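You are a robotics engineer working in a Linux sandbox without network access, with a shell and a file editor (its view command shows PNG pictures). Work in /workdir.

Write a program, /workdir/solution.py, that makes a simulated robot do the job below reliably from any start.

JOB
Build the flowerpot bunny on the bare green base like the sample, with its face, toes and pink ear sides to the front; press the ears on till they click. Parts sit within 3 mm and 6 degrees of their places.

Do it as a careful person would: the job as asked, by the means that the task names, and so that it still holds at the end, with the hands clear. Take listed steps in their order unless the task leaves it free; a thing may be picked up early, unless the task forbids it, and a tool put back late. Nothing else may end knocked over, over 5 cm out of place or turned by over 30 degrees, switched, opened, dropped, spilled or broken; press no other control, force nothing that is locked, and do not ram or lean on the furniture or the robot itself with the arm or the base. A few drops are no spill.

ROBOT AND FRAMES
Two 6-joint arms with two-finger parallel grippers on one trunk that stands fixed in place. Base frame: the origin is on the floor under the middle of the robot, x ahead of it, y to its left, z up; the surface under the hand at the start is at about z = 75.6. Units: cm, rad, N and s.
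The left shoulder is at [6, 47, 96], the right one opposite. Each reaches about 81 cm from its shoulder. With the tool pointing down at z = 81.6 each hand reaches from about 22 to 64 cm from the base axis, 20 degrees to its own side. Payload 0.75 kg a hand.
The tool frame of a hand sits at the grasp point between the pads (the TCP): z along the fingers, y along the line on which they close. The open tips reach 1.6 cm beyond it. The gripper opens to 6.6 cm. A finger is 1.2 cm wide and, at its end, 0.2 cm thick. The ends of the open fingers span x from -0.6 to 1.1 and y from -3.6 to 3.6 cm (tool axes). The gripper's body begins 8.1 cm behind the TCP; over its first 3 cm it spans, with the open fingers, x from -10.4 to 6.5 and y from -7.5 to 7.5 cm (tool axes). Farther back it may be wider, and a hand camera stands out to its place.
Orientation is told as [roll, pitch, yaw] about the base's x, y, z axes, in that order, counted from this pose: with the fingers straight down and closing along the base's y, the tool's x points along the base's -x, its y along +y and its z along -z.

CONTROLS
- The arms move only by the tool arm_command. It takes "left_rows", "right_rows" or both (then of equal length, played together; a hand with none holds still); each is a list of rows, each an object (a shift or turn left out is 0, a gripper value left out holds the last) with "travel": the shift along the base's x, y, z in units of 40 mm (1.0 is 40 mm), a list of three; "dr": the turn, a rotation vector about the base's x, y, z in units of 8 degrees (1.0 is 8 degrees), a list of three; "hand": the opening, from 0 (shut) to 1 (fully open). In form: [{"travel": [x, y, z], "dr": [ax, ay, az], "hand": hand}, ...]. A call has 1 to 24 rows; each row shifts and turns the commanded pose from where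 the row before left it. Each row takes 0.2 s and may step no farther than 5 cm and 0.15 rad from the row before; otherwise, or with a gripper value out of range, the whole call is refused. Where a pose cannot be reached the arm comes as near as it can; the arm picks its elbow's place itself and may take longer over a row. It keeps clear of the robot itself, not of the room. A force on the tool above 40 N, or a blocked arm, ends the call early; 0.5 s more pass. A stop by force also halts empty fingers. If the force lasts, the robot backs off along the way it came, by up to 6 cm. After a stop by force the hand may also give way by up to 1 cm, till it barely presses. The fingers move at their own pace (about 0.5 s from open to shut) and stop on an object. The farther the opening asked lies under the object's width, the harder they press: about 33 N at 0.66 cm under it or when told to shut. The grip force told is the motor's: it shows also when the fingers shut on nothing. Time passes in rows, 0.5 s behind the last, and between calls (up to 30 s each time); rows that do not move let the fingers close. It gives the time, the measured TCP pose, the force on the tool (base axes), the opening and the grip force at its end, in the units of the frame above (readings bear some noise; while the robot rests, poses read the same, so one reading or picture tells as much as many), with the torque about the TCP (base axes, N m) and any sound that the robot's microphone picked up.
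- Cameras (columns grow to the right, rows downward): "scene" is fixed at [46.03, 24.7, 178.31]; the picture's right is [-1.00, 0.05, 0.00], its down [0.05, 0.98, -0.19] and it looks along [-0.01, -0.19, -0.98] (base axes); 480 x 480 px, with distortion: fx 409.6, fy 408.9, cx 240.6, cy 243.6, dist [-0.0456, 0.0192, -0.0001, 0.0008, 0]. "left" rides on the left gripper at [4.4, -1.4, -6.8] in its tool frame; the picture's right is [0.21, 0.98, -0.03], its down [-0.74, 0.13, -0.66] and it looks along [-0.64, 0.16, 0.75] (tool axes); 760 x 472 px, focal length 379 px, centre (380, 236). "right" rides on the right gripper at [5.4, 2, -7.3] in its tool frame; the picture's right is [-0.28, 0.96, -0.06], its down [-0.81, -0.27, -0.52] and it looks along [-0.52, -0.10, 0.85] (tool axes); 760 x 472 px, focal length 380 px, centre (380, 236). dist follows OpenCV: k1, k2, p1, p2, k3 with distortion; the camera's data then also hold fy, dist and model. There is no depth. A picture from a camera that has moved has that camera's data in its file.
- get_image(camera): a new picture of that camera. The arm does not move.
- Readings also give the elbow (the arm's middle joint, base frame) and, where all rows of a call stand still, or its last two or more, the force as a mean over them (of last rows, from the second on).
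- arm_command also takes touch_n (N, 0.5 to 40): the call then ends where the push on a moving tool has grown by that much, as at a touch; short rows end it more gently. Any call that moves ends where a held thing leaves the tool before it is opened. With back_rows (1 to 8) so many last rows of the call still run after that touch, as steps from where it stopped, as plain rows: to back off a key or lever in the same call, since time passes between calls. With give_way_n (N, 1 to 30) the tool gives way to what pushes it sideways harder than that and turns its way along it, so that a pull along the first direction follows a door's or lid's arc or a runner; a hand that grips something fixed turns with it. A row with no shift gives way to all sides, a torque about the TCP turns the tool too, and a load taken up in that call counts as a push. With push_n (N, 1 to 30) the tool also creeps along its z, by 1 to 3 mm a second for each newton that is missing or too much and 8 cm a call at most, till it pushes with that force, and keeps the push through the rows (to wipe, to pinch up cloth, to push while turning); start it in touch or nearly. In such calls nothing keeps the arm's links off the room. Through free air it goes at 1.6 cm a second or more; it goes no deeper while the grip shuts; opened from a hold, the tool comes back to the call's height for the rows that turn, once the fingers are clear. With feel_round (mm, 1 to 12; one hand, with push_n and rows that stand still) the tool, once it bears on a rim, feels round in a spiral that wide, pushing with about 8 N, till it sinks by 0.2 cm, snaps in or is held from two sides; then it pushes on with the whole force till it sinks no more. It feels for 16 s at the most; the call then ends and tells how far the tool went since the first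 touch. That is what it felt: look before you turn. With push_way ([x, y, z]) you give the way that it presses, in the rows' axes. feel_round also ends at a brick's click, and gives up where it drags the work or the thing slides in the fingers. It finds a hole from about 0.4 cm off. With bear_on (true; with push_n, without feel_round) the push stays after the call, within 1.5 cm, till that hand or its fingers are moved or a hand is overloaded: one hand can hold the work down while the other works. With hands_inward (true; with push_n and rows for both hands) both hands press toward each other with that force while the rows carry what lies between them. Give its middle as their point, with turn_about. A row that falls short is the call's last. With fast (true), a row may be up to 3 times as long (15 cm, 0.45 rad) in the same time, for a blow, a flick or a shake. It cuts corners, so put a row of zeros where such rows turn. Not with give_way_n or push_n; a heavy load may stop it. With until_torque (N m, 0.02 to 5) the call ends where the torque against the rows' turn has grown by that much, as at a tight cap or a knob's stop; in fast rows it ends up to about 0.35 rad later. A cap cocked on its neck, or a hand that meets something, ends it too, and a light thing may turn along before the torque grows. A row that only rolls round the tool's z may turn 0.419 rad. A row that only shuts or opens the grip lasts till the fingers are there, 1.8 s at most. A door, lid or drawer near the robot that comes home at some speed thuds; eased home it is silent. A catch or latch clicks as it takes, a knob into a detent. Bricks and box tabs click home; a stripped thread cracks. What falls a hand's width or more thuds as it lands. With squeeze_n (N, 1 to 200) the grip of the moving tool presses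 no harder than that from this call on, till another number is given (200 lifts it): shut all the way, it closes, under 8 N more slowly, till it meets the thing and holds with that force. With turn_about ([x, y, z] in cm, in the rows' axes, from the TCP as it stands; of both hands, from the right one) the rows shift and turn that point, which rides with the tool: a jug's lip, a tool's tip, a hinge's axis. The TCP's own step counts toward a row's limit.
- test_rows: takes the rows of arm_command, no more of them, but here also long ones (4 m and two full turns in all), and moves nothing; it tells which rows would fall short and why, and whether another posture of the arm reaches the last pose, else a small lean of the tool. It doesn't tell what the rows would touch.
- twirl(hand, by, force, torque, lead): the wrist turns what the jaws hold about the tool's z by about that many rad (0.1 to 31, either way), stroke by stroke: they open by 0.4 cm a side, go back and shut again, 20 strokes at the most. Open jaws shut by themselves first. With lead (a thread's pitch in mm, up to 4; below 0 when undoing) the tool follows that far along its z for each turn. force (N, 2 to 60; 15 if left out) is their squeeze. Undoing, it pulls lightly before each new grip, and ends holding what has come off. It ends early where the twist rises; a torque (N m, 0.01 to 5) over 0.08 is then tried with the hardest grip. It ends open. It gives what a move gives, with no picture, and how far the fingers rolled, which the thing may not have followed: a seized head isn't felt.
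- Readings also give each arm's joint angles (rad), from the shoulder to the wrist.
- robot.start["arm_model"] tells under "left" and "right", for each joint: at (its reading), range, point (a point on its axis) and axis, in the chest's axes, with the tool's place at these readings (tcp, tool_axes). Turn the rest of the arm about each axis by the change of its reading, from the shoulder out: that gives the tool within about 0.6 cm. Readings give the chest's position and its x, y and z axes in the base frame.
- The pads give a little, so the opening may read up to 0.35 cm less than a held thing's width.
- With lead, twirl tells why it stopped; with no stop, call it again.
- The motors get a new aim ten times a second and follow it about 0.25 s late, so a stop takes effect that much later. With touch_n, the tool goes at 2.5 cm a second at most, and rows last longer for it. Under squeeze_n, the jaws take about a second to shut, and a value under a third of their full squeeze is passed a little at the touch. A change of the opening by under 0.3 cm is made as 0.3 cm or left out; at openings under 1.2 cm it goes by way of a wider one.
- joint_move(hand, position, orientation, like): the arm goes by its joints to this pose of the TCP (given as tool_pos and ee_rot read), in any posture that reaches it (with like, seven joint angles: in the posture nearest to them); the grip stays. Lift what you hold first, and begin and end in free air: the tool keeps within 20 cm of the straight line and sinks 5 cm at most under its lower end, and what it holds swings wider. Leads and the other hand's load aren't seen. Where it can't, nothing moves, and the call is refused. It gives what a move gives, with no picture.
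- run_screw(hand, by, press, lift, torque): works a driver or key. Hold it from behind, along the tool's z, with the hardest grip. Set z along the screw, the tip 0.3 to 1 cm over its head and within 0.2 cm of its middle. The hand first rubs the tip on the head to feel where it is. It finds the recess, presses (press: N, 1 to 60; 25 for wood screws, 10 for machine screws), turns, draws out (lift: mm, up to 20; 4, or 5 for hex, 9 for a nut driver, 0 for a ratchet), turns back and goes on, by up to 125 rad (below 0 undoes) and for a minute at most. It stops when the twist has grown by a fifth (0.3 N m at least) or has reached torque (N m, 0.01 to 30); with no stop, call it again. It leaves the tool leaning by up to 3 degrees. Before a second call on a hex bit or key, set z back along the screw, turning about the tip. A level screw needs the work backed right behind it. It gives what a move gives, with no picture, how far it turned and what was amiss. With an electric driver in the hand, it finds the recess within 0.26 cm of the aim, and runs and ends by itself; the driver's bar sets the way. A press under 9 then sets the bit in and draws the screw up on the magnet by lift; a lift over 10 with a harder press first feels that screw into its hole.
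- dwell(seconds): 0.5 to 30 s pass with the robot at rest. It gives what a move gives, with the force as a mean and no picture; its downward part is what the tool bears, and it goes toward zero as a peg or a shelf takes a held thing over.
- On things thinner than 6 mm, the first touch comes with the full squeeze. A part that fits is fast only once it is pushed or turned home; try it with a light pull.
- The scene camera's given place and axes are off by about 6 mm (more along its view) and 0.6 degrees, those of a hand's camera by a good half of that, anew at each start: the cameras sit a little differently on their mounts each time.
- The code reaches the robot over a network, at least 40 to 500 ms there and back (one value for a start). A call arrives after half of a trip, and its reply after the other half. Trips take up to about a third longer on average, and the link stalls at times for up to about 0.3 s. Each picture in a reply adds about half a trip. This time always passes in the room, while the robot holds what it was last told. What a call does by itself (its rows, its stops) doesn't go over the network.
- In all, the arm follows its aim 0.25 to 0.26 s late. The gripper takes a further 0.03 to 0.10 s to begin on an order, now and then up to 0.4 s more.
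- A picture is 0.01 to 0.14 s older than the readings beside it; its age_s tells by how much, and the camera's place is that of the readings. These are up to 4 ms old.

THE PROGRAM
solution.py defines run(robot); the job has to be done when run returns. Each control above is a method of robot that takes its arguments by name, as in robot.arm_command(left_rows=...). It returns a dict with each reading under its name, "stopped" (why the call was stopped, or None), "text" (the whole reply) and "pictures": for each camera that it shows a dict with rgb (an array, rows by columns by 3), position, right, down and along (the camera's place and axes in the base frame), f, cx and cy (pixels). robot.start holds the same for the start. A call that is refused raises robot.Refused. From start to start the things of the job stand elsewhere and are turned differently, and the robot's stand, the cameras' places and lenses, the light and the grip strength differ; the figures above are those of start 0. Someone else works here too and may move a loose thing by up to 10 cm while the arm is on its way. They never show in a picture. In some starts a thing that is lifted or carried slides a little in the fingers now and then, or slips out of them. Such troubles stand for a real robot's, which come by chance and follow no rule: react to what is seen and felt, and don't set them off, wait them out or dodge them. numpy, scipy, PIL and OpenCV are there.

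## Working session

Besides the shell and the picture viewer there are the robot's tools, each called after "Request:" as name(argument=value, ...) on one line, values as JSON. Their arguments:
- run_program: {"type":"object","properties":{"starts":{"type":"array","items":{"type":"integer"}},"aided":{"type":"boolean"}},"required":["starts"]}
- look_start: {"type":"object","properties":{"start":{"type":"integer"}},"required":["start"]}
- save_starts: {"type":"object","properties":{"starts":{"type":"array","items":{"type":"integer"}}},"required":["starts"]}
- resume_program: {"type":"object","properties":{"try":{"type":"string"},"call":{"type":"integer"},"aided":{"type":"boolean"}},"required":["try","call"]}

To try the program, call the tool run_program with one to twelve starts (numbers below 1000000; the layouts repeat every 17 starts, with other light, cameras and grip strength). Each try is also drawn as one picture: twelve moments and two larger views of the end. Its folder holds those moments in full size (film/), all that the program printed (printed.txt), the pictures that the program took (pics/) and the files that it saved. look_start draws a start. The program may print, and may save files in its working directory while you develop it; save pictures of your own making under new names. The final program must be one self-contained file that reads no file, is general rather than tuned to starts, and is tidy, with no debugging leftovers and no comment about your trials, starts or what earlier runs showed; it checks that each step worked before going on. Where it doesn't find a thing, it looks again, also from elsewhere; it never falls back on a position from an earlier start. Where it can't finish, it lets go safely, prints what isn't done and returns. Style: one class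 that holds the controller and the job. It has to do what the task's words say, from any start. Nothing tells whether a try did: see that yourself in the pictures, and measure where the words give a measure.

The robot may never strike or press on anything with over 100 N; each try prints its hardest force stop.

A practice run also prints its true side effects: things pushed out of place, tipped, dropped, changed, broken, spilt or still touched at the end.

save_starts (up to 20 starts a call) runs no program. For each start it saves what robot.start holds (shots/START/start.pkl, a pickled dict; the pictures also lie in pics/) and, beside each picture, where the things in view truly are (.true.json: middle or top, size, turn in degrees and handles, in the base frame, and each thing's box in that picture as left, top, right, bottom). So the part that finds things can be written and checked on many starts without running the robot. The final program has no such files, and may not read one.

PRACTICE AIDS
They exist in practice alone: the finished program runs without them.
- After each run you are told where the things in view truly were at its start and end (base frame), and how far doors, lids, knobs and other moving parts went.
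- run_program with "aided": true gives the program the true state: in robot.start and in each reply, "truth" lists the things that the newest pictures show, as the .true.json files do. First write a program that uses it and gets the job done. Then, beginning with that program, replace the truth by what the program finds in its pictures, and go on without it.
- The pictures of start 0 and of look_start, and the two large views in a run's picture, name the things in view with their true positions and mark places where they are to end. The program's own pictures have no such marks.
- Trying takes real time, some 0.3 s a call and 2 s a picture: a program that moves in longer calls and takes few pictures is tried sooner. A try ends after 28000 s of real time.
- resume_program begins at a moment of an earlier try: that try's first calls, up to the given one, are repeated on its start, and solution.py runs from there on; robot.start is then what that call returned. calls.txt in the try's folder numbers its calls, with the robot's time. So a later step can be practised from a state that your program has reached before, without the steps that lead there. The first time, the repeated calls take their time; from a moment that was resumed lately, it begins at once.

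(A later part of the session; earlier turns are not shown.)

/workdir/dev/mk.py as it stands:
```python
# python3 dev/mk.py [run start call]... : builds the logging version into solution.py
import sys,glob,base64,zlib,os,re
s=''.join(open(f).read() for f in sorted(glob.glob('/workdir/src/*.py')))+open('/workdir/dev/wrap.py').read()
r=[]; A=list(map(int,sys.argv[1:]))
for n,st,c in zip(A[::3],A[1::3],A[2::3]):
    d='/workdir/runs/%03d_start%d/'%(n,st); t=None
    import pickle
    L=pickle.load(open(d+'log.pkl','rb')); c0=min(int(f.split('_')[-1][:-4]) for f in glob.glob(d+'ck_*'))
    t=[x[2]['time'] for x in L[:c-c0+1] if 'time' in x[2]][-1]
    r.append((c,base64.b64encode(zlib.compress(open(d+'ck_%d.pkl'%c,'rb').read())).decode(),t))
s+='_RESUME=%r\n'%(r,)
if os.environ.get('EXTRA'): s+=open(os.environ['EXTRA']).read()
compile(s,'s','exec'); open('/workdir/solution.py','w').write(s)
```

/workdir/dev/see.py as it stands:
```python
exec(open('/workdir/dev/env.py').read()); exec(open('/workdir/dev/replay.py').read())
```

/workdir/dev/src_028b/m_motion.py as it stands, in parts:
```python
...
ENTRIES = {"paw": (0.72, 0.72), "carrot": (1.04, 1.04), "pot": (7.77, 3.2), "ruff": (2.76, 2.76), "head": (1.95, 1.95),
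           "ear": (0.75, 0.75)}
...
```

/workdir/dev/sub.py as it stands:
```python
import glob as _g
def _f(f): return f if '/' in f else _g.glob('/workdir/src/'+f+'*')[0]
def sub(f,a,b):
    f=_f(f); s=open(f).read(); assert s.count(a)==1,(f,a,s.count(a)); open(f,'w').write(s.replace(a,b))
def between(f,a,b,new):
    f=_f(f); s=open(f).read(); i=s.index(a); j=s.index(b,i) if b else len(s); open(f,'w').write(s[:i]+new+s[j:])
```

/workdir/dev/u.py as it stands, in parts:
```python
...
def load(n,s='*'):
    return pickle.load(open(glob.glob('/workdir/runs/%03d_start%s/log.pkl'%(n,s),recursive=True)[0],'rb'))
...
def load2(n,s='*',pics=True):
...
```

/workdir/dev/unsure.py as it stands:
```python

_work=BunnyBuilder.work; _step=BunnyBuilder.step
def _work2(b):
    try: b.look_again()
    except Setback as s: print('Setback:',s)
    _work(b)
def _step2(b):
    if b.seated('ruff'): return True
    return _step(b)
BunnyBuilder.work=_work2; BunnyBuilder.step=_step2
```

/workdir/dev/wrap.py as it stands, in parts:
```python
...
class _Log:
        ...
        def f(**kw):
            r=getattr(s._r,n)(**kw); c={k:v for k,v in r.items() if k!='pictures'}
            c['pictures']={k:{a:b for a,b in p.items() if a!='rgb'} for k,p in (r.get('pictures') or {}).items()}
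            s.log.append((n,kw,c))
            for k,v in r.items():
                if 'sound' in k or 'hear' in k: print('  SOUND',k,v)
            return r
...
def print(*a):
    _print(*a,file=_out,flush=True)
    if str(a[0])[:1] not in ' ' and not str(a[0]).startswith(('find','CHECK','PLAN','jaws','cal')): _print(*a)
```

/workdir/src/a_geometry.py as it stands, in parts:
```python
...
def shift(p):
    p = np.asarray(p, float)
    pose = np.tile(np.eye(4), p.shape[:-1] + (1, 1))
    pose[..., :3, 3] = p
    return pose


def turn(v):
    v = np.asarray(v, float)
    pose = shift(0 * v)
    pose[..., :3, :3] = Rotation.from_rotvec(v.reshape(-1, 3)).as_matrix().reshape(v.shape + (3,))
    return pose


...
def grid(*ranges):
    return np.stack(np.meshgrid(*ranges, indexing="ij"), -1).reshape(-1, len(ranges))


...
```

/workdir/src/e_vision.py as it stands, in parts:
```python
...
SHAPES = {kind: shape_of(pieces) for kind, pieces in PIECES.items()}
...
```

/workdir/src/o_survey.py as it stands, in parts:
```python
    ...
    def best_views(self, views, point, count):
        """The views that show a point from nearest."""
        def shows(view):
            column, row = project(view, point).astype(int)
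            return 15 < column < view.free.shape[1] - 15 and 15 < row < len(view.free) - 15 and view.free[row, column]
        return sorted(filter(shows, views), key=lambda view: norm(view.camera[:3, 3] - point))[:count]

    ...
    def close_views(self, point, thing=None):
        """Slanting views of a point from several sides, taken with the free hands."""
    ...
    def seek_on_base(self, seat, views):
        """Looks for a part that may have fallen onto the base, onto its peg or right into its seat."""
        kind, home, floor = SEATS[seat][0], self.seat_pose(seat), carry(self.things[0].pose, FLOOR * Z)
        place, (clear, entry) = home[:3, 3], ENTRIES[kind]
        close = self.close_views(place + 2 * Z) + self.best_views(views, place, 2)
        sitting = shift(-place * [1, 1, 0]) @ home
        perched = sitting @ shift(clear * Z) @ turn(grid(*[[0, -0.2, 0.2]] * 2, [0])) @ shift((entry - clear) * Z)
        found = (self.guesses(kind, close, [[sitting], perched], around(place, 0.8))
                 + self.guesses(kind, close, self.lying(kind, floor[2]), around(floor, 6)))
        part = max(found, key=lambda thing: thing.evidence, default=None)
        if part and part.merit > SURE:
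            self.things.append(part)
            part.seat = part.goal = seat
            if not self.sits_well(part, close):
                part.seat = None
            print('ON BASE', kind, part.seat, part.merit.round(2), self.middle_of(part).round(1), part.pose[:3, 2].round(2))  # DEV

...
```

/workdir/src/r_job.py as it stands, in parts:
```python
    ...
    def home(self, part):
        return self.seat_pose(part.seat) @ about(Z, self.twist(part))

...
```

```bash
cd /workdir && cut -c1-170 runs/032_start156/out.txt | grep  "find" | head -30; cat dev/env.py | head -30; cat > /tmp/t.py <<'EOF'
exec(open('dev/env.py').read()); exec(open('dev/replay.py').read())
L=load2(32,156,False)
I=[i for i,x in enumerate(L) if x[0]=='get_image']; print(I[:60])
for i in I[:60]:
    for t in L[i][2].get('truth') or []:
        if 'pot' in t['name'] and 'sample' not in t['name']: T=t
print(T)
print(sorted(int(f.split('_')[-1][:-4]) for f in glob.glob('runs/032_start156/ck_*'))[:4])
EOF
python3 /tmp/t.py; grep -n "held up\|stop" runs/031_start155/out.txt | head; python3 - <<'EOF'
import pickle
L=pickle.load(open('/workdir/runs/031_start155/log.pkl','rb'))
print([(i,x[2].get('stopped')) for i,x in enumerate(L) if x[2].get('stopped')])
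EOF
```

```text
find pot [] others ['0.15/0.28', '0.10/0.17', '0.08/0.12', '0.09/0.12', '0.07/0.12', '0.08/0.12']
find pot [] others ['0.13/0.24', '0.16/0.23', '0.16/0.20', '0.11/0.17', '0.13/0.15', '0.08/0.15']
find pot [] others ['0.14/0.20', '0.14/0.20', '0.08/0.12', '0.08/0.12', '0.08/0.11', '0.06/0.11']
find pot [] others ['0.16/0.31', '0.13/0.29', '0.13/0.20', '0.11/0.20', '0.09/0.18', '0.09/0.18']
find pot [] others ['0.15/0.25', '0.18/0.23', '0.18/0.22', '0.15/0.22', '0.17/0.22', '0.17/0.21']
find pot [] others ['0.14/0.20', '0.13/0.20', '0.16/0.19', '0.18/0.19', '0.07/0.17', '0.07/0.17']
find pot [] others ['0.04/0.08']
find pot [] others ['0.18/0.21']
find pot [] others ['0.09/0.12', '0.06/0.09', '0.06/0.09', '0.05/0.09', '0.06/0.09', '0.06/0.09']
find pot [] others ['0.12/0.14', '0.08/0.14', '0.07/0.14', '0.12/0.13', '0.08/0.13', '0.08/0.13']
find pot [] others ['0.18/0.19', '0.19/0.19', '0.07/0.13', '0.07/0.13', '0.07/0.12', '0.07/0.12']
find pot [] others ['0.16/0.29', '0.12/0.28', '0.14/0.22', '0.10/0.21', '0.08/0.17', '0.09/0.17']
find pot [] others ['0.16/0.24', '0.16/0.24', '0.17/0.23', '0.16/0.22', '0.16/0.22', '0.17/0.22']
find pot [] others ['0.15/0.21', '0.17/0.21', '0.15/0.21', '0.17/0.21', '0.15/0.18', '0.16/0.18']
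find pot [] others ['0.05/0.08']
find pot [] others ['0.18/0.19', '0.10/0.13', '0.07/0.12']
find pot [] others ['0.09/0.15', '0.08/0.13', '0.06/0.12', '0.05/0.12', '0.04/0.09', '0.05/0.08']
find pot [] others ['0.07/0.15', '0.07/0.15', '0.13/0.14', '0.11/0.14', '0.11/0.14', '0.07/0.14']
find pot ['0.26/0.26'] others ['0.08/0.16', '0.07/0.15', '0.09/0.14', '0.06/0.12', '0.07/0.12', '0.07/0.11']
find pot [] others ['0.16/0.30', '0.12/0.26', '0.13/0.23', '0.10/0.20', '0.08/0.18', '0.10/0.18']
find pot [] others ['0.17/0.23', '0.20/0.23', '0.15/0.22', '0.19/0.22', '0.20/0.22', '0.16/0.22']
find pot [] others ['0.17/0.22', '0.16/0.22', '0.13/0.20', '0.14/0.20', '0.13/0.18', '0.13/0.18']
find pot [] others ['0.06/0.09']
find pot [] others ['0.19/0.19', '0.21/0.19', '0.08/0.14']
find pot [] others ['0.06/0.12', '0.07/0.12', '0.06/0.12', '0.07/0.11', '0.06/0.11', '0.05/0.11']
find pot [] others ['0.07/0.15', '0.07/0.14', '0.06/0.14', '0.08/0.14', '0.07/0.14', '0.08/0.14']
find pot [] others ['0.16/0.17', '0.16/0.17', '0.09/0.14', '0.09/0.13', '0.07/0.13', '0.07/0.12']
find pot [] others ['0.14/0.31', '0.14/0.29', '0.13/0.25', '0.10/0.21', '0.08/0.18', '0.09/0.18']
find pot [] others ['0.15/0.23', '0.15/0.22', '0.17/0.22', '0.20/0.22', '0.16/0.21', '0.14/0.21']
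find pot [] others ['0.15/0.22', '0.17/0.21', '0.15/0.21', '0.15/0.21', '0.10/0.18', '0.16/0.18']
import sys,time; sys.path.insert(0,'/workdir/dev')
from u import *
for f in sorted(glob.glob('/workdir/src/[a-l]*.py')): exec(compile(open(f).read(),f,'exec'))
open('/tmp/cls.py','w').write(''.join(open(f).read() for f in sorted(glob.glob('/workdir/src/[m-z]*.py'))))
exec(compile(open('/tmp/cls.py').read(),'/tmp/cls.py','exec'))
np.set_printoptions(precision=3,suppress=True,linewidth=250)
RUNS=[(14,4),(14,13)]+[(15,s) for s in (102,103,104,105,107,108,109,110,111,112,113,114)]
def overlay(v,lines,centre,r,n=300,label=''):
    u=project(v,np.array(centre)[None])[0]; s=n/2/(r*v.focal/max(1,carry(inverse(v.camera),np.array(centre))[2]))
    im=cv2.warpAffine(v.rgb,np.array([[-s,0,n/2+s*u[0]],[0,-s,n/2+s*u[1]]]),(n,n),flags=cv2.INTER_CUBIC)
    for l in lines:
        for k,p in enumerate(l.pixels):
            g=getattr(l,'good',None)
            cv2.circle(im,tuple(np.round((n/2-s*(p-u))*8).astype(int).tolist()),8,(0,255,255) if g is None or g[k] else (255,0,255),-1,cv2.LINE_AA,3)
    return cv2.putText(im,label,(3,13),0,.45,(255,255,0),1,cv2.LINE_AA)
[7, 9, 11, 13, 15, 17, 20, 22, 24, 26, 28, 30, 32, 34, 36, 38, 40, 42, 44, 47, 49, 51, 53, 55, 57, 59, 61, 63, 65, 68, 70, 72, 77, 79, 81, 83, 85, 87, 90, 92, 94, 96, 98, 100, 102, 104, 106, 108, 110, 112, 114, 117, 119, 121, 123, 125, 127, 129, 131, 134]
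{'name': 'flowered clay pot', 'centre': [47.5, -5.2, 83.6], 'size': [5.8, 5.6, 5.2], 'yaw': 21.0, 'tilt': 38, 'foot_top_z': [79.2, 88.1]}
[415, 486, 559, 631]
[]
```

```bash
cd /workdir && cat > /tmp/e11.py <<'EOF'
exec(open('/workdir/dev/sub.py').read())
sub('o_','''        place, (clear, entry) = home[:3, 3], ENTRIES[kind]
        close = self.close_views(place + 2 * Z) + self.best_views(views, place, 2)
''','''        place, half = home[:3, 3], SHAPES[kind].points[:, 2].max() / 2 * Z
        close = self.close_views(place + half) + self.best_views(views, place, 2)
''')
sub('o_','''        perched = sitting @ shift(clear * Z) @ turn(grid(*[[0, -0.2, 0.2]] * 2, [0])) @ shift((entry - clear) * Z)
''','''        leans = turn(grid(*[np.linspace(-0.6, 0.6, 5)] * 2, [0]))
        perched = sitting @ shift(ENTRIES[kind][1] * Z + half) @ leans @ shift(-half)
''')
EOF
python3 /tmp/e11.py; cat >> dev/unsure.py <<'EOF'
MOST_SETBACKS=2
EOF
EXTRA=dev/unsure.py python3 dev/mk.py 28 145 226 28 155 364 28 156 342 28 164 201
```

```text
(no output)
```

Request:
resume_program(try="028_start156", call=342, aided=true)

```text
start 156: the program ran to its end; ended at 1007 s after 146 calls; force stops 0; side effects: none; picture: runs/033_start156/film.png
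truly, at the start (base frame, cm): green plaster base middle [46.1, -5.3, 81.4], turned -79.0 degrees; wooden bunny paw middle [41.8, -16.6, 77.3], turned 36.0 degrees; wooden bunny paw middle [58.1, 21.1, 77.3], turned -42.0 degrees; flowered clay pot middle [42.7, 13.3, 79.2], turned -62.0 degrees; blue pleated ruff middle [45.9, 23.8, 77.1], turned -148.0 degrees; wooden bunny head middle [52.7, 4.6, 79.0], turned -47.0 degrees; wooden carrot ornament middle [49.8, -17.1, 77.3], turned -88.0 degrees; wooden bunny ear middle [35.0, -8.6, 81.1], turned 45.0 degrees; wooden bunny ear middle [35.0, -16.9, 81.1], turned -64.0 degrees; drying peg holder middle [35.1, -14.4, 77.8], turned -97.0 degrees; sample flowerpot bunny middle [45.8, -36.5, 86.4], turned -94.0 degrees
truly, at the end (base frame, cm): green plaster base middle [46.4, -5.5, 81.4], turned -76.0 degrees; wooden bunny paw middle [43.4, -7.8, 78.9], turned -76.0 degrees; wooden bunny paw middle [42.6, -4.8, 78.9], turned -77.0 degrees; flowered clay pot middle [47.7, -5.2, 80.8], turned 178.0 degrees; blue pleated ruff middle [47.6, -5.3, 83.8], turned -35.0 degrees; wooden bunny head middle [52.7, 4.6, 79.0], turned -47.0 degrees; wooden carrot ornament middle [46.7, -9.9, 80.3], turned -165.0 degrees; wooden bunny ear middle [35.0, -8.6, 81.1], turned 45.0 degrees; wooden bunny ear middle [35.0, -16.9, 81.1], turned -64.0 degrees; sample flowerpot bunny middle [45.8, -36.5, 86.4], turned -94.0 degrees; rubber stamp middle [56.3, -33.3, 77.8], turned -93.0 degrees; soap pump plunger middle [79.1, -37.0, 94.7], slid to -0.0 (shut 0.0, open 1.2); wooden plaque middle [65.0, -40.0, 77.0], turned -94.0 degrees; ink pad middle [60.4, -21.9, 77.4], turned -85.0 degrees; soap pump middle [79.9, -37.3, 85.5],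 turned -112.0 degrees; measuring cup middle [73.3, -34.6, 78.8], turned -97.0 degrees
truly, parts that move: ink pad lid turns from 0 (shut) to 180 (open) degrees: 180 at the start, 180 to 180 on the way, 180 at the end; soap pump plunger slides from 0 (shut) to 12 (open) mm: -0 at the start, -0 to -0 on the way, -0 at the end
ON BASE pot None 0.5 [47.  -5.4 83.9] [-0.35 -0.5   0.79]
Not done: the head is not in its seat; the ear is not in its seat; the ear is not in its seat
wall 304 cpu 60
```

```bash
cd /workdir && python3 dev/mk.py && cp -r src dev/src_034 && grep -c DROP solution.py
```

```text
0
```

Request:
run_program(starts=[162,166,167,169,170,171,172,173,174,175,176,177], aided=true)

```text
start 162: the program ran to its end; ended at 893 s after 553 calls; force stops 0; side effects: none; picture: runs/034_start162/film.png
truly, at the start (base frame, cm): green plaster base middle [48.0, -4.0, 80.6], turned -89.0 degrees; wooden bunny paw middle [42.1, 21.5, 76.8], turned 105.0 degrees; wooden bunny paw middle [35.6, 14.0, 76.8], turned 114.0 degrees; flowered clay pot middle [55.9, 13.6, 78.5], turned 95.0 degrees; blue pleated ruff middle [48.8, 5.9, 76.5], turned 179.0 degrees; wooden bunny head middle [36.2, 5.1, 78.3], turned 71.0 degrees; wooden carrot ornament middle [36.4, -12.7, 76.7], turned 122.0 degrees; wooden bunny ear middle [47.2, -15.5, 80.3], turned -71.0 degrees; wooden bunny ear middle [46.4, -19.8, 80.3], turned -36.0 degrees; drying peg holder middle [45.7, -20.1, 77.2], turned -95.0 degrees; sample flowerpot bunny middle [53.7, -36.0, 85.3], turned -90.0 degrees; soap pump middle [66.1, 5.8, 77.6], turned 97.0 degrees
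truly, at the end (base frame, cm): green plaster base middle [48.6, -4.0, 80.6], turned -90.0 degrees; wooden bunny paw middle [45.3, -5.5, 78.3], turned -90.0 degrees; wooden bunny paw middle [45.3, -2.6, 78.3], turned -90.0 degrees; flowered clay pot middle [49.7, -4.0, 80.0], turned 86.0 degrees; blue pleated ruff middle [49.7, -4.0, 82.8], turned -163.0 degrees; wooden bunny head middle [49.7, -4.0, 85.4], turned -89.0 degrees; wooden carrot ornament middle [47.8, -8.1, 79.5], turned 75.0 degrees; wooden bunny ear middle [49.7, -3.1, 89.7], turned -89.0 degrees; wooden bunny ear middle [49.7, -5.0, 89.7], turned -92.0 degrees; sample flowerpot bunny middle [53.7, -36.0, 85.3], turned -90.0 degrees; drying peg holder middle [45.5, -20.3, 77.2], turned -95.0 degrees; rubber stamp middle [63.1, -31.3, 77.3], turned -89.0 degrees; wooden plaque middle [72.7, -35.7, 76.5], turned -82.0 degrees; ink pad middle [64.9, -17.9, 76.9], turned -82.0 degrees
truly, parts that move: soap pump plunger slides from 0 (shut) to 12 (open) mm: -0 at the start, -0 to -0 on the way, -0 at the end; ink pad lid turns from 0 (shut) to 180 (open) degrees: 180 at the start, 180 to 180 on the way, 180 at the end
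Setback: the paw is not where it was
FOUND paw 0.59 [40.  11.  76.3] [0.01 0.   1.  ]
The bunny is built.
wall 1286 cpu 152

start 166: the program ran to its end; ended at 1752 s after 930 calls; force stops 0; side effects: none; picture: runs/034_start166/film.png
truly, at the start (base frame, cm): green plaster base middle [54.8, 4.8, 81.7], turned -62.0 degrees; wooden bunny paw middle [44.3, 9.6, 77.5], turned 38.0 degrees; wooden bunny paw middle [48.4, 32.3, 77.5], turned -126.0 degrees; flowered clay pot middle [51.5, 24.4, 79.4], turned -104.0 degrees; blue pleated ruff middle [48.1, -22.3, 77.2], turned -47.0 degrees; wooden bunny head middle [44.8, 20.9, 79.2], turned -10.0 degrees; wooden carrot ornament middle [57.3, -10.2, 77.5], turned -163.0 degrees; wooden bunny ear middle [47.4, -4.6, 81.4], turned 93.0 degrees; wooden bunny ear middle [48.7, -10.3, 81.4], turned 6.0 degrees; drying peg holder middle [49.5, -8.2, 77.9], turned -74.0 degrees; sample flowerpot bunny middle [62.8, -23.2, 86.8], turned -85.0 degrees
truly, at the end (base frame, cm): green plaster base middle [55.0, 4.8, 81.7], turned -63.0 degrees; wooden bunny paw middle [52.5, 1.7, 79.1], turned -64.0 degrees; wooden bunny paw middle [51.0, 4.7, 79.1], turned -63.0 degrees; flowered clay pot middle [51.5, 24.4, 79.4], turned -104.0 degrees; blue pleated ruff middle [48.1, -22.3, 77.2], turned -47.0 degrees; wooden bunny head middle [44.8, 20.9, 79.2], turned -10.0 degrees; wooden carrot ornament middle [57.3, -10.2, 77.5], turned -163.0 degrees; wooden bunny ear middle [47.4, -4.6, 81.4], turned 93.0 degrees; wooden bunny ear middle [48.7, -10.3, 81.4], turned 6.0 degrees; sample flowerpot bunny middle [62.8, -23.2, 86.8], turned -85.0 degrees; drying peg holder middle [49.5, -8.2,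 77.9], turned -74.0 degrees
truly, parts that move: soap pump plunger slides from 0 (shut) to 12 (open) mm: -0 at the start, -0 to -0 on the way, -0 at the end; ink pad lid turns from 0 (shut) to 180 (open) degrees: 180 at the start, 180 to 180 on the way, 180 at the end
Setback: no grip gets the carrot to its seat
Setback: no grip gets the carrot to its seat
Setback: no grip gets the carrot to its seat
Setback: no grip gets the carrot to its seat
Setback: no grip gets the carrot to its seat
Setback: no grip gets the carrot to its seat
Setback: no grip gets the carrot to its seat
Setback: no grip gets the carrot to its seat
Setback: no grip gets the carrot to its seat
Setback: no grip gets the carrot to its seat
Setback: no grip gets the carrot to its seat
Setback: no grip gets the carrot to its seat
Setback: no grip gets the carrot to its seat
Setback: no grip gets the carrot to its seat
Setback: no grip gets the carrot to its seat
Not done: the carrot is not in its seat; the pot is not in its seat; the ruff is not in its seat; the head is not in its seat; the ear is not in its seat; the ear is not in its seat
wall 1618 cpu 135

start 167: the program ran to its end; ended at 953 s after 547 calls; force stops 0; side effects: none; picture: runs/034_start167/film.png
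truly, at the start (base frame, cm): green plaster base middle [46.6, -1.6, 79.8], turned -90.0 degrees; wooden bunny paw middle [34.9, -3.4, 75.8], turned -23.0 degrees; wooden bunny paw middle [48.7, 11.2, 75.8], turned -106.0 degrees; flowered clay pot middle [58.1, 11.1, 77.6], turned 179.0 degrees; blue pleated ruff middle [55.9, 24.4, 75.5], turned -106.0 degrees; wooden bunny head middle [39.8, 14.5, 77.4], turned -16.0 degrees; wooden carrot ornament middle [33.9, -21.8, 75.7], turned -168.0 degrees; wooden bunny ear middle [46.3, -16.9, 79.4], turned 122.0 degrees; wooden bunny ear middle [43.6, -22.1, 79.4], turned 26.0 degrees; drying peg holder middle [44.1, -20.5, 76.2], turned -131.0 degrees; sample flowerpot bunny middle [43.1, -34.2, 84.6], turned -96.0 degrees; wooden gift tag middle [58.1, -9.7, 75.2], turned 152.0 degrees; ink pad middle [58.2, -24.1, 75.8], turned -75.0 degrees; rubber stamp middle [53.5, -35.0, 76.4], turned -86.0 degrees; ink pad lid middle [64.9, -22.3, 75.3], turned to 180.0 degrees (shut 0.0, open 180.0)
truly, at the end (base frame, cm): 
truly, parts that move: ink pad lid turns from 0 (shut) to 180 (open) degrees: 180 at the start, 180 to 180 on the way, 180 at the end; soap pump plunger slides from 0 (shut) to 12 (open) mm: -0 at the start, -0 to -0 on the way, -0 at the end
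Setback: the carrot does not sit in its place
The bunny is built.
wall 1250 cpu 135

start 169: the program ran to its end; ended at 794 s after 435 calls; force stops 0; side effects: none; picture: runs/034_start169/film.png
truly, at the start (base frame, cm): green plaster base middle [46.2, 12.0, 81.3], turned -86.0 degrees; wooden bunny paw middle [32.2, 8.9, 77.4], turned -126.0 degrees; wooden bunny paw middle [32.1, 4.2, 77.4], turned -118.0 degrees; flowered clay pot middle [36.9, 37.3, 79.2], turned -13.0 degrees; blue pleated ruff middle [44.0, -8.7, 77.1], turned 85.0 degrees; wooden bunny head middle [46.0, 24.3, 79.0], turned 180.0 degrees; wooden carrot ornament middle [46.2, 1.0, 77.4], turned 49.0 degrees; wooden bunny ear middle [35.9, -0.5, 81.0], turned -88.0 degrees; wooden bunny ear middle [35.8, -4.3, 81.0], turned 54.0 degrees; sample flowerpot bunny middle [39.7, -21.1, 86.1], turned -96.0 degrees; drying peg holder middle [34.5, -4.0, 77.8], turned -109.0 degrees; rubber stamp middle [52.0, -14.1, 79.1], turned -61.0 degrees; wooden gift tag middle [55.9, 4.2, 76.9], turned -15.0 degrees; ink pad middle [60.8, -6.7, 77.6], turned -132.0 degrees; wooden plaque middle [62.2, -23.8, 77.1], turned -112.0 degrees; ink pad lid middle [66.5, -11.9, 77.0], turned to 180.0 degrees (shut 0.0, open 180.0)
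truly, at the end (base frame, cm): green plaster base middle [46.5, 11.8, 81.3], turned -86.0 degrees; wooden bunny paw middle [43.2, 10.0, 78.9], turned -86.0 degrees; wooden bunny paw middle [43.0, 13.0, 78.9], turned -85.0 degrees; flowered clay pot middle [47.7, 11.9, 80.7], turned 104.0 degrees; blue pleated ruff middle [47.6, 11.9, 83.6], turned 8.0 degrees; wooden bunny head middle [47.7, 11.8, 86.3], turned -87.0 degrees; wooden carrot ornament middle [46.1, 7.5, 80.2], turned 64.0 degrees; wooden bunny ear middle [47.7, 10.9, 90.6], turned -87.0 degrees; wooden bunny ear middle [47.6, 12.8, 90.6], turned -86.0 degrees; sample flowerpot bunny middle [39.7, -21.1, 86.1], turned -96.0 degrees; soap pump plunger middle [77.7, -21.9, 94.8], slid to -0.0 (shut 0.0, open 1.2); wooden plaque middle [62.2, -23.8, 77.1], turned -112.0 degrees; rubber stamp middle [52.0, -14.1, 79.1], turned -61.0 degrees; soap pump middle [78.5, -22.2, 85.6], turned -111.0 degrees
truly, parts that move: ink pad lid turns from 0 (shut) to 180 (open) degrees: 180 at the start, 180 to 180 on the way, 180 at the end; soap pump plunger slides from 0 (shut) to 12 (open) mm: -0 at the start, -0 to -0 on the way, -0 at the end; top drawer unit drawer slides from 0 (shut) to 455 (open) mm: 0 at the start, 0 to 0 on the way, 0 at the end
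The bunny is built.
wall 1166 cpu 133

start 170: the program ran to its end; ended at 773 s after 426 calls; force stops 0; side effects: none; picture: runs/034_start170/film.png
truly, at the start (base frame, cm): green plaster base middle [48.6, 1.1, 80.1], turned -101.0 degrees; wooden bunny paw middle [42.0, 29.0, 76.3], turned 95.0 degrees; wooden bunny paw middle [31.8, -24.7, 76.3], turned -180.0 degrees; flowered clay pot middle [36.8, -0.1, 78.0], turned -89.0 degrees; blue pleated ruff middle [54.7, 17.4, 76.0], turned 77.0 degrees; wooden bunny head middle [43.1, 19.7, 77.8], turned -172.0 degrees; wooden carrot ornament middle [47.2, -11.0, 76.2], turned 110.0 degrees; wooden bunny ear middle [39.2, -6.8, 79.8], turned -100.0 degrees; wooden bunny ear middle [37.0, -10.1, 79.8], turned 121.0 degrees; drying peg holder middle [38.1, -10.7, 76.6], turned -92.0 degrees; sample flowerpot bunny middle [44.6, -31.5, 84.9], turned -89.0 degrees; wooden gift tag middle [60.6, -7.3, 75.7], turned -2.0 degrees; rubber stamp middle [54.5, -27.9, 76.9], turned -90.0 degrees; soap pump middle [66.7, 6.5, 77.1], turned 85.0 degrees
truly, at the end (base frame, cm): green plaster base middle [48.8, 1.1, 80.1], turned -102.0 degrees; wooden bunny paw middle [45.2, 0.3, 77.8], turned -101.0 degrees; wooden bunny paw middle [45.8, 3.3, 77.8], turned -101.0 degrees; flowered clay pot middle [49.9, 0.9, 79.5], turned -13.0 degrees; blue pleated ruff middle [49.9, 0.9, 82.4], turned 111.0 degrees; wooden bunny head middle [49.9, 0.9, 85.1], turned -103.0 degrees; wooden carrot ornament middle [47.2, -2.8, 79.1], turned -161.0 degrees; wooden bunny ear middle [50.1, 1.9, 89.4], turned -103.0 degrees; wooden bunny ear middle [49.7, -0.1, 89.4], turned -103.0 degrees; sample flowerpot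 bunny middle [44.6, -31.5, 84.9], turned -89.0 degrees; rubber stamp middle [54.5, -27.9, 76.9], turned -90.0 degrees; soap pump plunger middle [78.7, -32.5, 93.6], slid to -0.0 (shut 0.0, open 1.2); wooden plaque middle [65.8, -34.6, 75.9], turned -79.0 degrees; soap pump middle [79.6, -32.8, 84.5], turned -112.0 degrees; ink pad middle [61.9, -17.4, 76.4], turned -120.0 degrees; measuring cup middle [73.0, -30.1, 77.8], turned -97.0 degrees
truly, parts that move: soap pump plunger slides from 0 (shut) to 12 (open) mm: -0 at the start, -0 to -0 on the way, -0 at the end; ink pad lid turns from 0 (shut) to 180 (open) degrees: 180 at the start, 180 to 180 on the way, 180 at the end
The bunny is built.
wall 1170 cpu 125

start 171: the program ran to its end; ended at 974 s after 617 calls; force stops 0; side effects: none; picture: runs/034_start171/film.png
truly, at the start (base frame, cm): green plaster base middle [54.4, 1.7, 79.9], turned -99.0 degrees; wooden bunny paw middle [45.8, 11.7, 75.9], turned -82.0 degrees; wooden bunny paw middle [50.7, 20.5, 75.9], turned 127.0 degrees; flowered clay pot middle [63.2, 12.1, 77.7], turned -63.0 degrees; blue pleated ruff middle [59.2, 27.8, 75.6], turned -30.0 degrees; wooden bunny head middle [40.8, -1.6, 77.5], turned -141.0 degrees; wooden carrot ornament middle [58.9, -11.7, 75.8], turned 86.0 degrees; wooden bunny ear middle [50.0, -9.1, 79.6], turned 29.0 degrees; wooden bunny ear middle [48.7, -13.7, 79.6], turned -169.0 degrees; drying peg holder middle [49.6, -14.2, 76.3], turned -105.0 degrees; sample flowerpot bunny middle [52.7, -32.1, 84.8], turned -91.0 degrees
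truly, at the end (base frame, cm): green plaster base middle [55.0, 1.7, 79.9], turned -102.0 degrees; wooden bunny paw middle [51.2, 0.8, 77.4], turned -102.0 degrees; wooden bunny paw middle [51.9, 4.0, 77.4], turned -102.0 degrees; flowered clay pot middle [56.2, 1.4, 79.2], turned -132.0 degrees; blue pleated ruff middle [56.2, 1.4, 82.2], turned 23.0 degrees; wooden bunny head middle [56.1, 1.4, 85.0], turned -102.0 degrees; wooden carrot ornament middle [53.3, -2.4, 78.7], turned 162.0 degrees; wooden bunny ear middle [56.3, 2.4, 89.4], turned -104.0 degrees; wooden bunny ear middle [55.9, 0.4, 89.4], turned -104.0 degrees; sample flowerpot bunny middle [52.7, -32.1, 84.8], turned -91.0 degrees; rubber stamp middle [63.9, -29.0, 77.5], turned -89.0 degrees; drying peg holder middle [49.6, -14.2, 76.3], turned -105.0 degrees
truly, parts that move: soap pump plunger slides from 0 (shut) to 12 (open) mm: -0 at the start, -0 to -0 on the way, -0 at the end; ink pad lid turns from 0 (shut) to 180 (open) degrees: 180 at the start, 180 to 180 on the way, 180 at the end
Setback: no grip gets the carrot to its seat
Setback: no grip gets the carrot to its seat
The bunny is built.
wall 1307 cpu 128

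start 172: the program ran to its end; ended at 839 s after 512 calls; force stops 0; side effects: none; picture: runs/034_start172/film.png
truly, at the start (base frame, cm): green plaster base middle [47.4, 1.7, 81.1], turned -108.0 degrees; wooden bunny paw middle [45.3, 14.2, 77.2], turned -131.0 degrees; wooden bunny paw middle [33.2, -6.7, 77.2], turned 171.0 degrees; flowered clay pot middle [44.9, 22.4, 79.0], turned 62.0 degrees; blue pleated ruff middle [37.8, 10.3, 76.9], turned -15.0 degrees; wooden bunny head middle [54.9, 17.2, 78.8], turned 139.0 degrees; wooden carrot ornament middle [47.4, -9.8, 77.1], turned 172.0 degrees; wooden bunny ear middle [41.9, -8.7, 80.8], turned -3.0 degrees; wooden bunny ear middle [38.8, -14.4, 80.8], turned 91.0 degrees; sample flowerpot bunny middle [42.4, -28.6, 86.0], turned -103.0 degrees; drying peg holder middle [39.4, -13.1, 77.6], turned -113.0 degrees; ink pad middle [54.1, -13.1, 77.3], turned -103.0 degrees; rubber stamp middle [53.2, -27.5, 77.8], turned -92.0 degrees; ink pad lid middle [61.3, -14.7, 76.7], turned to 180.0 degrees (shut 0.0, open 180.0)
truly, at the end (base frame, cm): green plaster base middle [48.2, 1.6, 81.1], turned -112.0 degrees; wooden bunny paw middle [45.6, 4.4, 78.7], turned -112.0 degrees; wooden bunny paw middle [44.4, 1.5, 78.7], turned -112.0 degrees; flowered clay pot middle [49.3, 1.2, 80.5], turned 83.0 degrees; blue pleated ruff middle [49.2, 1.2, 83.5], turned 44.0 degrees; wooden bunny head middle [49.3, 1.2, 86.2], turned -110.0 degrees; wooden carrot ornament middle [45.8, -2.0, 80.0], turned 53.0 degrees; wooden bunny ear middle [49.6, 2.1, 90.6], turned -111.0 degrees; wooden bunny ear middle [48.9, 0.2, 90.6], turned -110.0 degrees; sample flowerpot bunny middle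 [42.4, -28.6, 86.0], turned -103.0 degrees; rubber stamp middle [53.2, -27.5, 77.8], turned -92.0 degrees; wooden plaque middle [63.4, -31.5, 76.8], turned -140.0 degrees; soap pump plunger middle [79.6, -30.6, 94.5], slid to -0.0 (shut 0.0, open 1.2); soap pump middle [80.4, -30.9, 85.3], turned -113.0 degrees; drying peg holder middle [39.2, -13.1, 77.6], turned -112.0 degrees; ink pad middle [54.1, -13.1, 77.3], turned -103.0 degrees
truly, parts that move: ink pad lid turns from 0 (shut) to 180 (open) degrees: 180 at the start, 180 to 180 on the way, 180 at the end; soap pump plunger slides from 0 (shut) to 12 (open) mm: -0 at the start, -0 to -0 on the way, -0 at the end
The bunny is built.
wall 1349 cpu 135

start 173: the program ran to its end; ended at 866 s after 482 calls; force stops 0; side effects: none; picture: runs/034_start173/film.png
truly, at the start (base frame, cm): green plaster base middle [46.1, -5.3, 81.4], turned -79.0 degrees; wooden bunny paw middle [41.8, -16.6, 77.3], turned 36.0 degrees; wooden bunny paw middle [58.1, 21.1, 77.3], turned -42.0 degrees; flowered clay pot middle [42.7, 13.3, 79.2], turned -62.0 degrees; blue pleated ruff middle [45.9, 23.8, 77.1], turned -148.0 degrees; wooden bunny head middle [52.7, 4.6, 79.0], turned -47.0 degrees; wooden carrot ornament middle [49.8, -17.1, 77.3], turned -88.0 degrees; wooden bunny ear middle [35.0, -8.6, 81.1], turned 45.0 degrees; wooden bunny ear middle [35.0, -16.9, 81.1], turned -64.0 degrees; drying peg holder middle [35.1, -14.4, 77.8], turned -97.0 degrees; sample flowerpot bunny middle [45.8, -36.5, 86.4], turned -94.0 degrees; ink pad middle [60.4, -21.9, 77.4], turned -85.0 degrees; rubber stamp middle [56.3, -33.3, 77.8], turned -93.0 degrees; wooden gift tag middle [60.8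, -11.8, 76.8], turned -2.0 degrees; ink pad lid middle [67.6, -21.2, 76.9], turned to 180.0 degrees (shut 0.0, open 180.0)
truly, at the end (base frame, cm): green plaster base middle [46.2, -5.4, 81.4], turned -81.0 degrees; wooden bunny paw middle [42.8, -7.6, 78.9], turned -81.0 degrees; wooden bunny paw middle [42.4, -4.4, 78.9], turned -81.0 degrees; flowered clay pot middle [47.3, -5.3, 80.8], turned 6.0 degrees; blue pleated ruff middle [47.4, -5.2, 83.8], turned -38.0 degrees; wooden bunny head middle [47.4, -5.2, 86.6], turned -82.0 degrees; wooden carrot ornament middle [46.0, -9.9, 80.3], turned -171.0 degrees; wooden bunny ear middle [47.2, -4.2, 91.1], turned -83.0 degrees; wooden bunny ear middle [47.5, -6.3, 91.1], turned -83.0 degrees; sample flowerpot bunny middle [45.8, -36.5, 86.4], turned -94.0 degrees; rubber stamp middle [56.3, -33.3, 77.8], turned -93.0 degrees; soap pump plunger middle [79.1, -37.0, 94.7], slid to -0.0 (shut 0.0, open 1.2); wooden plaque middle [65.0, -40.0, 77.0], turned -94.0 degrees; ink pad middle [60.4, -21.9, 77.4], turned -85.0 degrees; soap pump middle [79.9, -37.3, 85.5], turned -112.0 degrees; measuring cup middle [73.3, -34.6, 78.8], turned -97.0 degrees
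truly, parts that move: ink pad lid turns from 0 (shut) to 180 (open) degrees: 180 at the start, 180 to 180 on the way, 180 at the end; soap pump plunger slides from 0 (shut) to 12 (open) mm: -0 at the start, -0 to -0 on the way, -0 at the end
Setback: the paw is not where it was
FOUND paw 0.54 [ 40.2 -22.3  77.6] [-0. -0.  1.]
The bunny is built.
wall 1192 cpu 136

start 174: the program ran to its end; ended at 831 s after 489 calls; force stops 0; side effects: none; picture: runs/034_start174/film.png
truly, at the start (base frame, cm): green plaster base middle [51.6, -9.1, 80.3], turned -125.0 degrees; wooden bunny paw middle [44.9, -2.5, 76.4], turned -32.0 degrees; wooden bunny paw middle [42.6, -11.3, 76.4], turned -180.0 degrees; flowered clay pot middle [58.0, -1.2, 78.1], turned -100.0 degrees; blue pleated ruff middle [63.4, 12.4, 76.1], turned -166.0 degrees; wooden bunny head middle [46.8, 15.6, 77.9], turned 129.0 degrees; wooden carrot ornament middle [49.3, -32.2, 76.3], turned 123.0 degrees; wooden bunny ear middle [45.1, -20.3, 80.0], turned 106.0 degrees; wooden bunny ear middle [46.5, -25.5, 80.0], turned 99.0 degrees; drying peg holder middle [47.6, -24.9, 76.7], turned -75.0 degrees; sample flowerpot bunny middle [48.5, -41.2, 85.1], turned -103.0 degrees
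truly, at the end (base frame, cm): green plaster base middle [51.8, -9.3, 80.3], turned -123.0 degrees; wooden bunny paw middle [48.1, -8.7, 77.9], turned -123.0 degrees; wooden bunny paw middle [49.8, -6.1, 77.9], turned -124.0 degrees; flowered clay pot middle [52.8, -9.8, 79.7], turned -136.0 degrees; blue pleated ruff middle [52.8, -9.9, 82.6], turned 175.0 degrees; wooden bunny head middle [52.8, -9.9, 85.3], turned -123.0 degrees; wooden carrot ornament middle [48.9, -12.3, 79.2], turned -33.0 degrees; wooden bunny ear middle [53.3, -9.0, 89.7], turned -122.0 degrees; wooden bunny ear middle [52.2, -10.7, 89.7], turned -122.0 degrees; sample flowerpot bunny middle [48.5, -41.2, 85.1], turned -103.0 degrees; drying peg holder middle [47.6, -24.9, 76.7], turned -75.0 degrees; rubber stamp middle [60.3, -41.8, 77.0], turned -109.0 degrees; ink pad middle [63.9, -27.4, 76.5], turned -99.0 degrees; soap pump plunger middle [83.2, -42.9, 93.7], slid to -0.0 (shut 0.0, open 1.2); wooden plaque middle [69.1, -45.4, 76.0], turned -96.0 degrees; ink pad lid middle [71.7, -28.7, 76.0], turned to 180.0 degrees (shut 0.0, open 180.0)
truly, parts that move: soap pump plunger slides from 0 (shut) to 12 (open) mm: -0 at the start, -0 to -0 on the way, -0 at the end; ink pad lid turns from 0 (shut) to 180 (open) degrees: 180 at the start, 180 to 180 on the way, 180 at the end
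The bunny is built.
wall 1236 cpu 133

start 175: the program ran to its end; ended at 702 s after 461 calls; force stops 0; side effects: none; picture: runs/034_start175/film.png
truly, at the start (base frame, cm): green plaster base middle [54.1, -4.7, 79.8], turned -100.0 degrees; wooden bunny paw middle [37.8, -22.0, 75.9], turned -48.0 degrees; wooden bunny paw middle [57.4, -20.6, 75.9], turned -113.0 degrees; flowered clay pot middle [62.8, 9.1, 77.7], turned -5.0 degrees; blue pleated ruff middle [49.1, 7.3, 75.7], turned 52.0 degrees; wooden bunny head middle [60.8, 15.8, 77.5], turned -66.0 degrees; wooden carrot ornament middle [39.4, -7.4, 75.9], turned -103.0 degrees; wooden bunny ear middle [42.6, -14.6, 79.5], turned -30.0 degrees; wooden bunny ear middle [43.8, -21.6, 79.5], turned 52.0 degrees; drying peg holder middle [43.8, -19.9, 76.3], turned -87.0 degrees; sample flowerpot bunny middle [53.0, -37.0, 84.5], turned -110.0 degrees
truly, at the end (base frame, cm): green plaster base middle [54.4, -4.6, 79.8], turned -103.0 degrees; wooden bunny paw middle [51.5, -2.3, 77.4], turned -104.0 degrees; wooden bunny paw middle [50.9, -5.2, 77.4], turned -103.0 degrees; flowered clay pot middle [55.5, -4.9, 79.2], turned 7.0 degrees; blue pleated ruff middle [55.5, -4.9, 82.0], turned -10.0 degrees; wooden bunny head middle [55.5, -4.8, 84.7], turned -102.0 degrees; wooden carrot ornament middle [52.8, -8.4, 78.7], turned 168.0 degrees; wooden bunny ear middle [55.3, -5.8, 89.0], turned -103.0 degrees; wooden bunny ear middle [55.7, -3.9, 89.0], turned -104.0 degrees; sample flowerpot bunny middle [53.0, -37.0, 84.5], turned -110.0 degrees; rubber stamp middle [63.3, -33.5, 76.6], turned -95.0 degrees; drying peg holder middle [43.8, -19.9, 76.3], turned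 -87.0 degrees; wooden plaque middle [70.6, -41.3, 75.6], turned -96.0 degrees; ink pad middle [65.7, -23.3, 76.1], turned -99.0 degrees; soap pump plunger middle [84.8, -38.9, 93.3], slid to -0.0 (shut 0.0, open 1.2)
truly, parts that move: ink pad lid turns from 0 (shut) to 180 (open) degrees: 180 at the start, 180 to 180 on the way, 180 at the end; soap pump plunger slides from 0 (shut) to 12 (open) mm: -0 at the start, -0 to -0 on the way, -0 at the end
The bunny is built.
wall 1084 cpu 123

start 176: the program ran to its end; ended at 981 s after 487 calls; force stops 0; side effects: none; picture: runs/034_start176/film.png
truly, at the start (base frame, cm): green plaster base middle [44.7, -12.1, 79.9], turned 11.0 degrees; wooden bunny paw middle [40.0, -23.9, 75.8], turned -103.0 degrees; wooden bunny paw middle [54.9, 9.6, 75.8], turned 155.0 degrees; flowered clay pot middle [39.2, 5.7, 77.7], turned 62.0 degrees; blue pleated ruff middle [47.8, 10.9, 75.5], turned 179.0 degrees; wooden bunny head middle [47.3, 3.5, 77.5], turned -126.0 degrees; wooden carrot ornament middle [47.5, -25.4, 75.8], turned 11.0 degrees; wooden bunny ear middle [33.2, -20.1, 79.6], turned -17.0 degrees; wooden bunny ear middle [34.2, -25.3, 79.6], turned -101.0 degrees; drying peg holder middle [34.4, -24.2, 76.2], turned -92.0 degrees; sample flowerpot bunny middle [41.3, -44.2, 85.0], turned -97.0 degrees; ink pad middle [55.9, -31.6, 75.9], turned -102.0 degrees; rubber stamp middle [52.2, -42.6, 76.4], turned -108.0 degrees; wooden gift tag middle [56.6, -16.4, 75.2], turned 18.0 degrees
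truly, at the end (base frame, cm): green plaster base middle [44.8, -12.0, 79.9], turned 12.0 degrees; wooden bunny paw middle [47.1, -15.2, 77.4], turned 12.0 degrees; wooden bunny paw middle [43.9, -15.9, 77.4], turned 12.0 degrees; flowered clay pot middle [44.6, -10.8, 79.3], turned -3.0 degrees; blue pleated ruff middle [44.5, -10.8, 82.4], turned -138.0 degrees; wooden bunny head middle [44.5, -10.8, 85.2], turned 13.0 degrees; wooden carrot ornament middle [49.3, -11.8, 78.8], turned 179.0 degrees; wooden bunny ear middle [45.5, -10.6, 89.8], turned 12.0 degrees; wooden bunny ear middle [43.5, -11.1, 89.8], turned 12.0 degrees; sample flowerpot bunny middle [41.3, -44.2, 85.0], turned -97.0 degrees; rubber stamp middle [52.2, -42.6, 76.4], turned -108.0 degrees; soap pump plunger middle [74.3, -48.0, 93.1], slid to -0.0 (shut 0.0, open 1.2); ink pad middle [55.9, -31.6, 75.9], turned -102.0 degrees; soap pump middle [75.2, -48.4, 84.0], turned -117.0 degrees; drying peg holder middle [34.4, -24.2, 76.2], turned -92.0 degrees; wooden plaque middle [60.0, -49.8, 75.5], turned -99.0 degrees
truly, parts that move: soap pump plunger slides from 0 (shut) to 12 (open) mm: -0 at the start, -0 to -0 on the way, -0 at the end; ink pad lid turns from 0 (shut) to 180 (open) degrees: 180 at the start, 180 to 180 on the way, 180 at the end
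Setback: the paw is not where it was
FOUND paw 0.56 [ 39.2 -32.   76.1] [-0. -0.  1.]
The bunny is built.
wall 1239 cpu 139

start 177: the program ran to its end; ended at 756 s after 482 calls; force stops 0; side effects: none; picture: runs/034_start177/film.png
truly, at the start (base frame, cm): green plaster base middle [53.9, -12.9, 79.9], turned -103.0 degrees; wooden bunny paw middle [40.4, -25.0, 75.9], turned -171.0 degrees; wooden bunny paw middle [43.3, 8.9, 75.9], turned 149.0 degrees; flowered clay pot middle [44.6, -0.1, 77.7], turned -125.0 degrees; blue pleated ruff middle [49.6, 11.3, 75.6], turned 96.0 degrees; wooden bunny head middle [60.7, -4.9, 77.6], turned -70.0 degrees; wooden carrot ornament middle [43.4, -17.9, 75.9], turned 166.0 degrees; wooden bunny ear middle [45.8, -27.7, 79.6], turned -177.0 degrees; wooden bunny ear middle [47.1, -31.0, 79.6], turned -45.0 degrees; drying peg holder middle [45.9, -30.5, 76.3], turned -92.0 degrees; sample flowerpot bunny middle [48.3, -47.6, 84.9], turned -99.0 degrees; ink pad middle [60.2, -32.9, 76.1], turned -120.0 degrees; wooden gift tag middle [67.1, -23.9, 75.4], turned -2.0 degrees; rubber stamp middle [59.5, -47.2, 76.6], turned -63.0 degrees
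truly, at the end (base frame, cm): green plaster base middle [54.2, -13.1, 79.9], turned -101.0 degrees; wooden bunny paw middle [50.4, -14.1, 77.5], turned -101.0 degrees; wooden bunny paw middle [51.0, -10.9, 77.5], turned -101.0 degrees; flowered clay pot middle [55.3, -13.3, 79.3], turned -149.0 degrees; blue pleated ruff middle [55.3, -13.3, 82.3], turned 108.0 degrees; wooden bunny head middle [55.3, -13.4, 85.1], turned -101.0 degrees; wooden carrot ornament middle [52.6, -17.2, 78.8], turned 35.0 degrees; wooden bunny ear middle [55.5, -12.4, 89.5], turned -102.0 degrees; wooden bunny ear middle [55.1, -14.4, 89.5], turned -101.0 degrees; sample flowerpot bunny middle [48.3, -47.6, 84.9], turned -99.0 degrees; drying peg holder middle [45.9, -30.5, 76.3], turned -92.0 degrees; rubber stamp middle [59.5, -47.2, 76.6], turned -63.0 degrees; ink pad middle [60.2, -32.9, 76.1], turned -120.0 degrees; ink pad lid middle [66.9, -36.8, 75.5], turned to 180.0 degrees (shut 0.0, open 180.0); wooden gift tag middle [67.1, -23.9, 75.4], turned -2.0 degrees; wooden plaque middle [69.3, -51.1, 75.6], turned -97.0 degrees
truly, parts that move: ink pad lid turns from 0 (shut) to 180 (open) degrees: 180 at the start, 180 to 180 on the way, 180 at the end; soap pump plunger slides from 0 (shut) to 12 (open) mm: -0 at the start, -0 to -0 on the way, -0 at the end; top drawer unit drawer slides from 0 (shut) to 455 (open) mm: 0 at the start, 0 to 0 on the way, 0 at the end
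The bunny is built.
wall 1125 cpu 127
```

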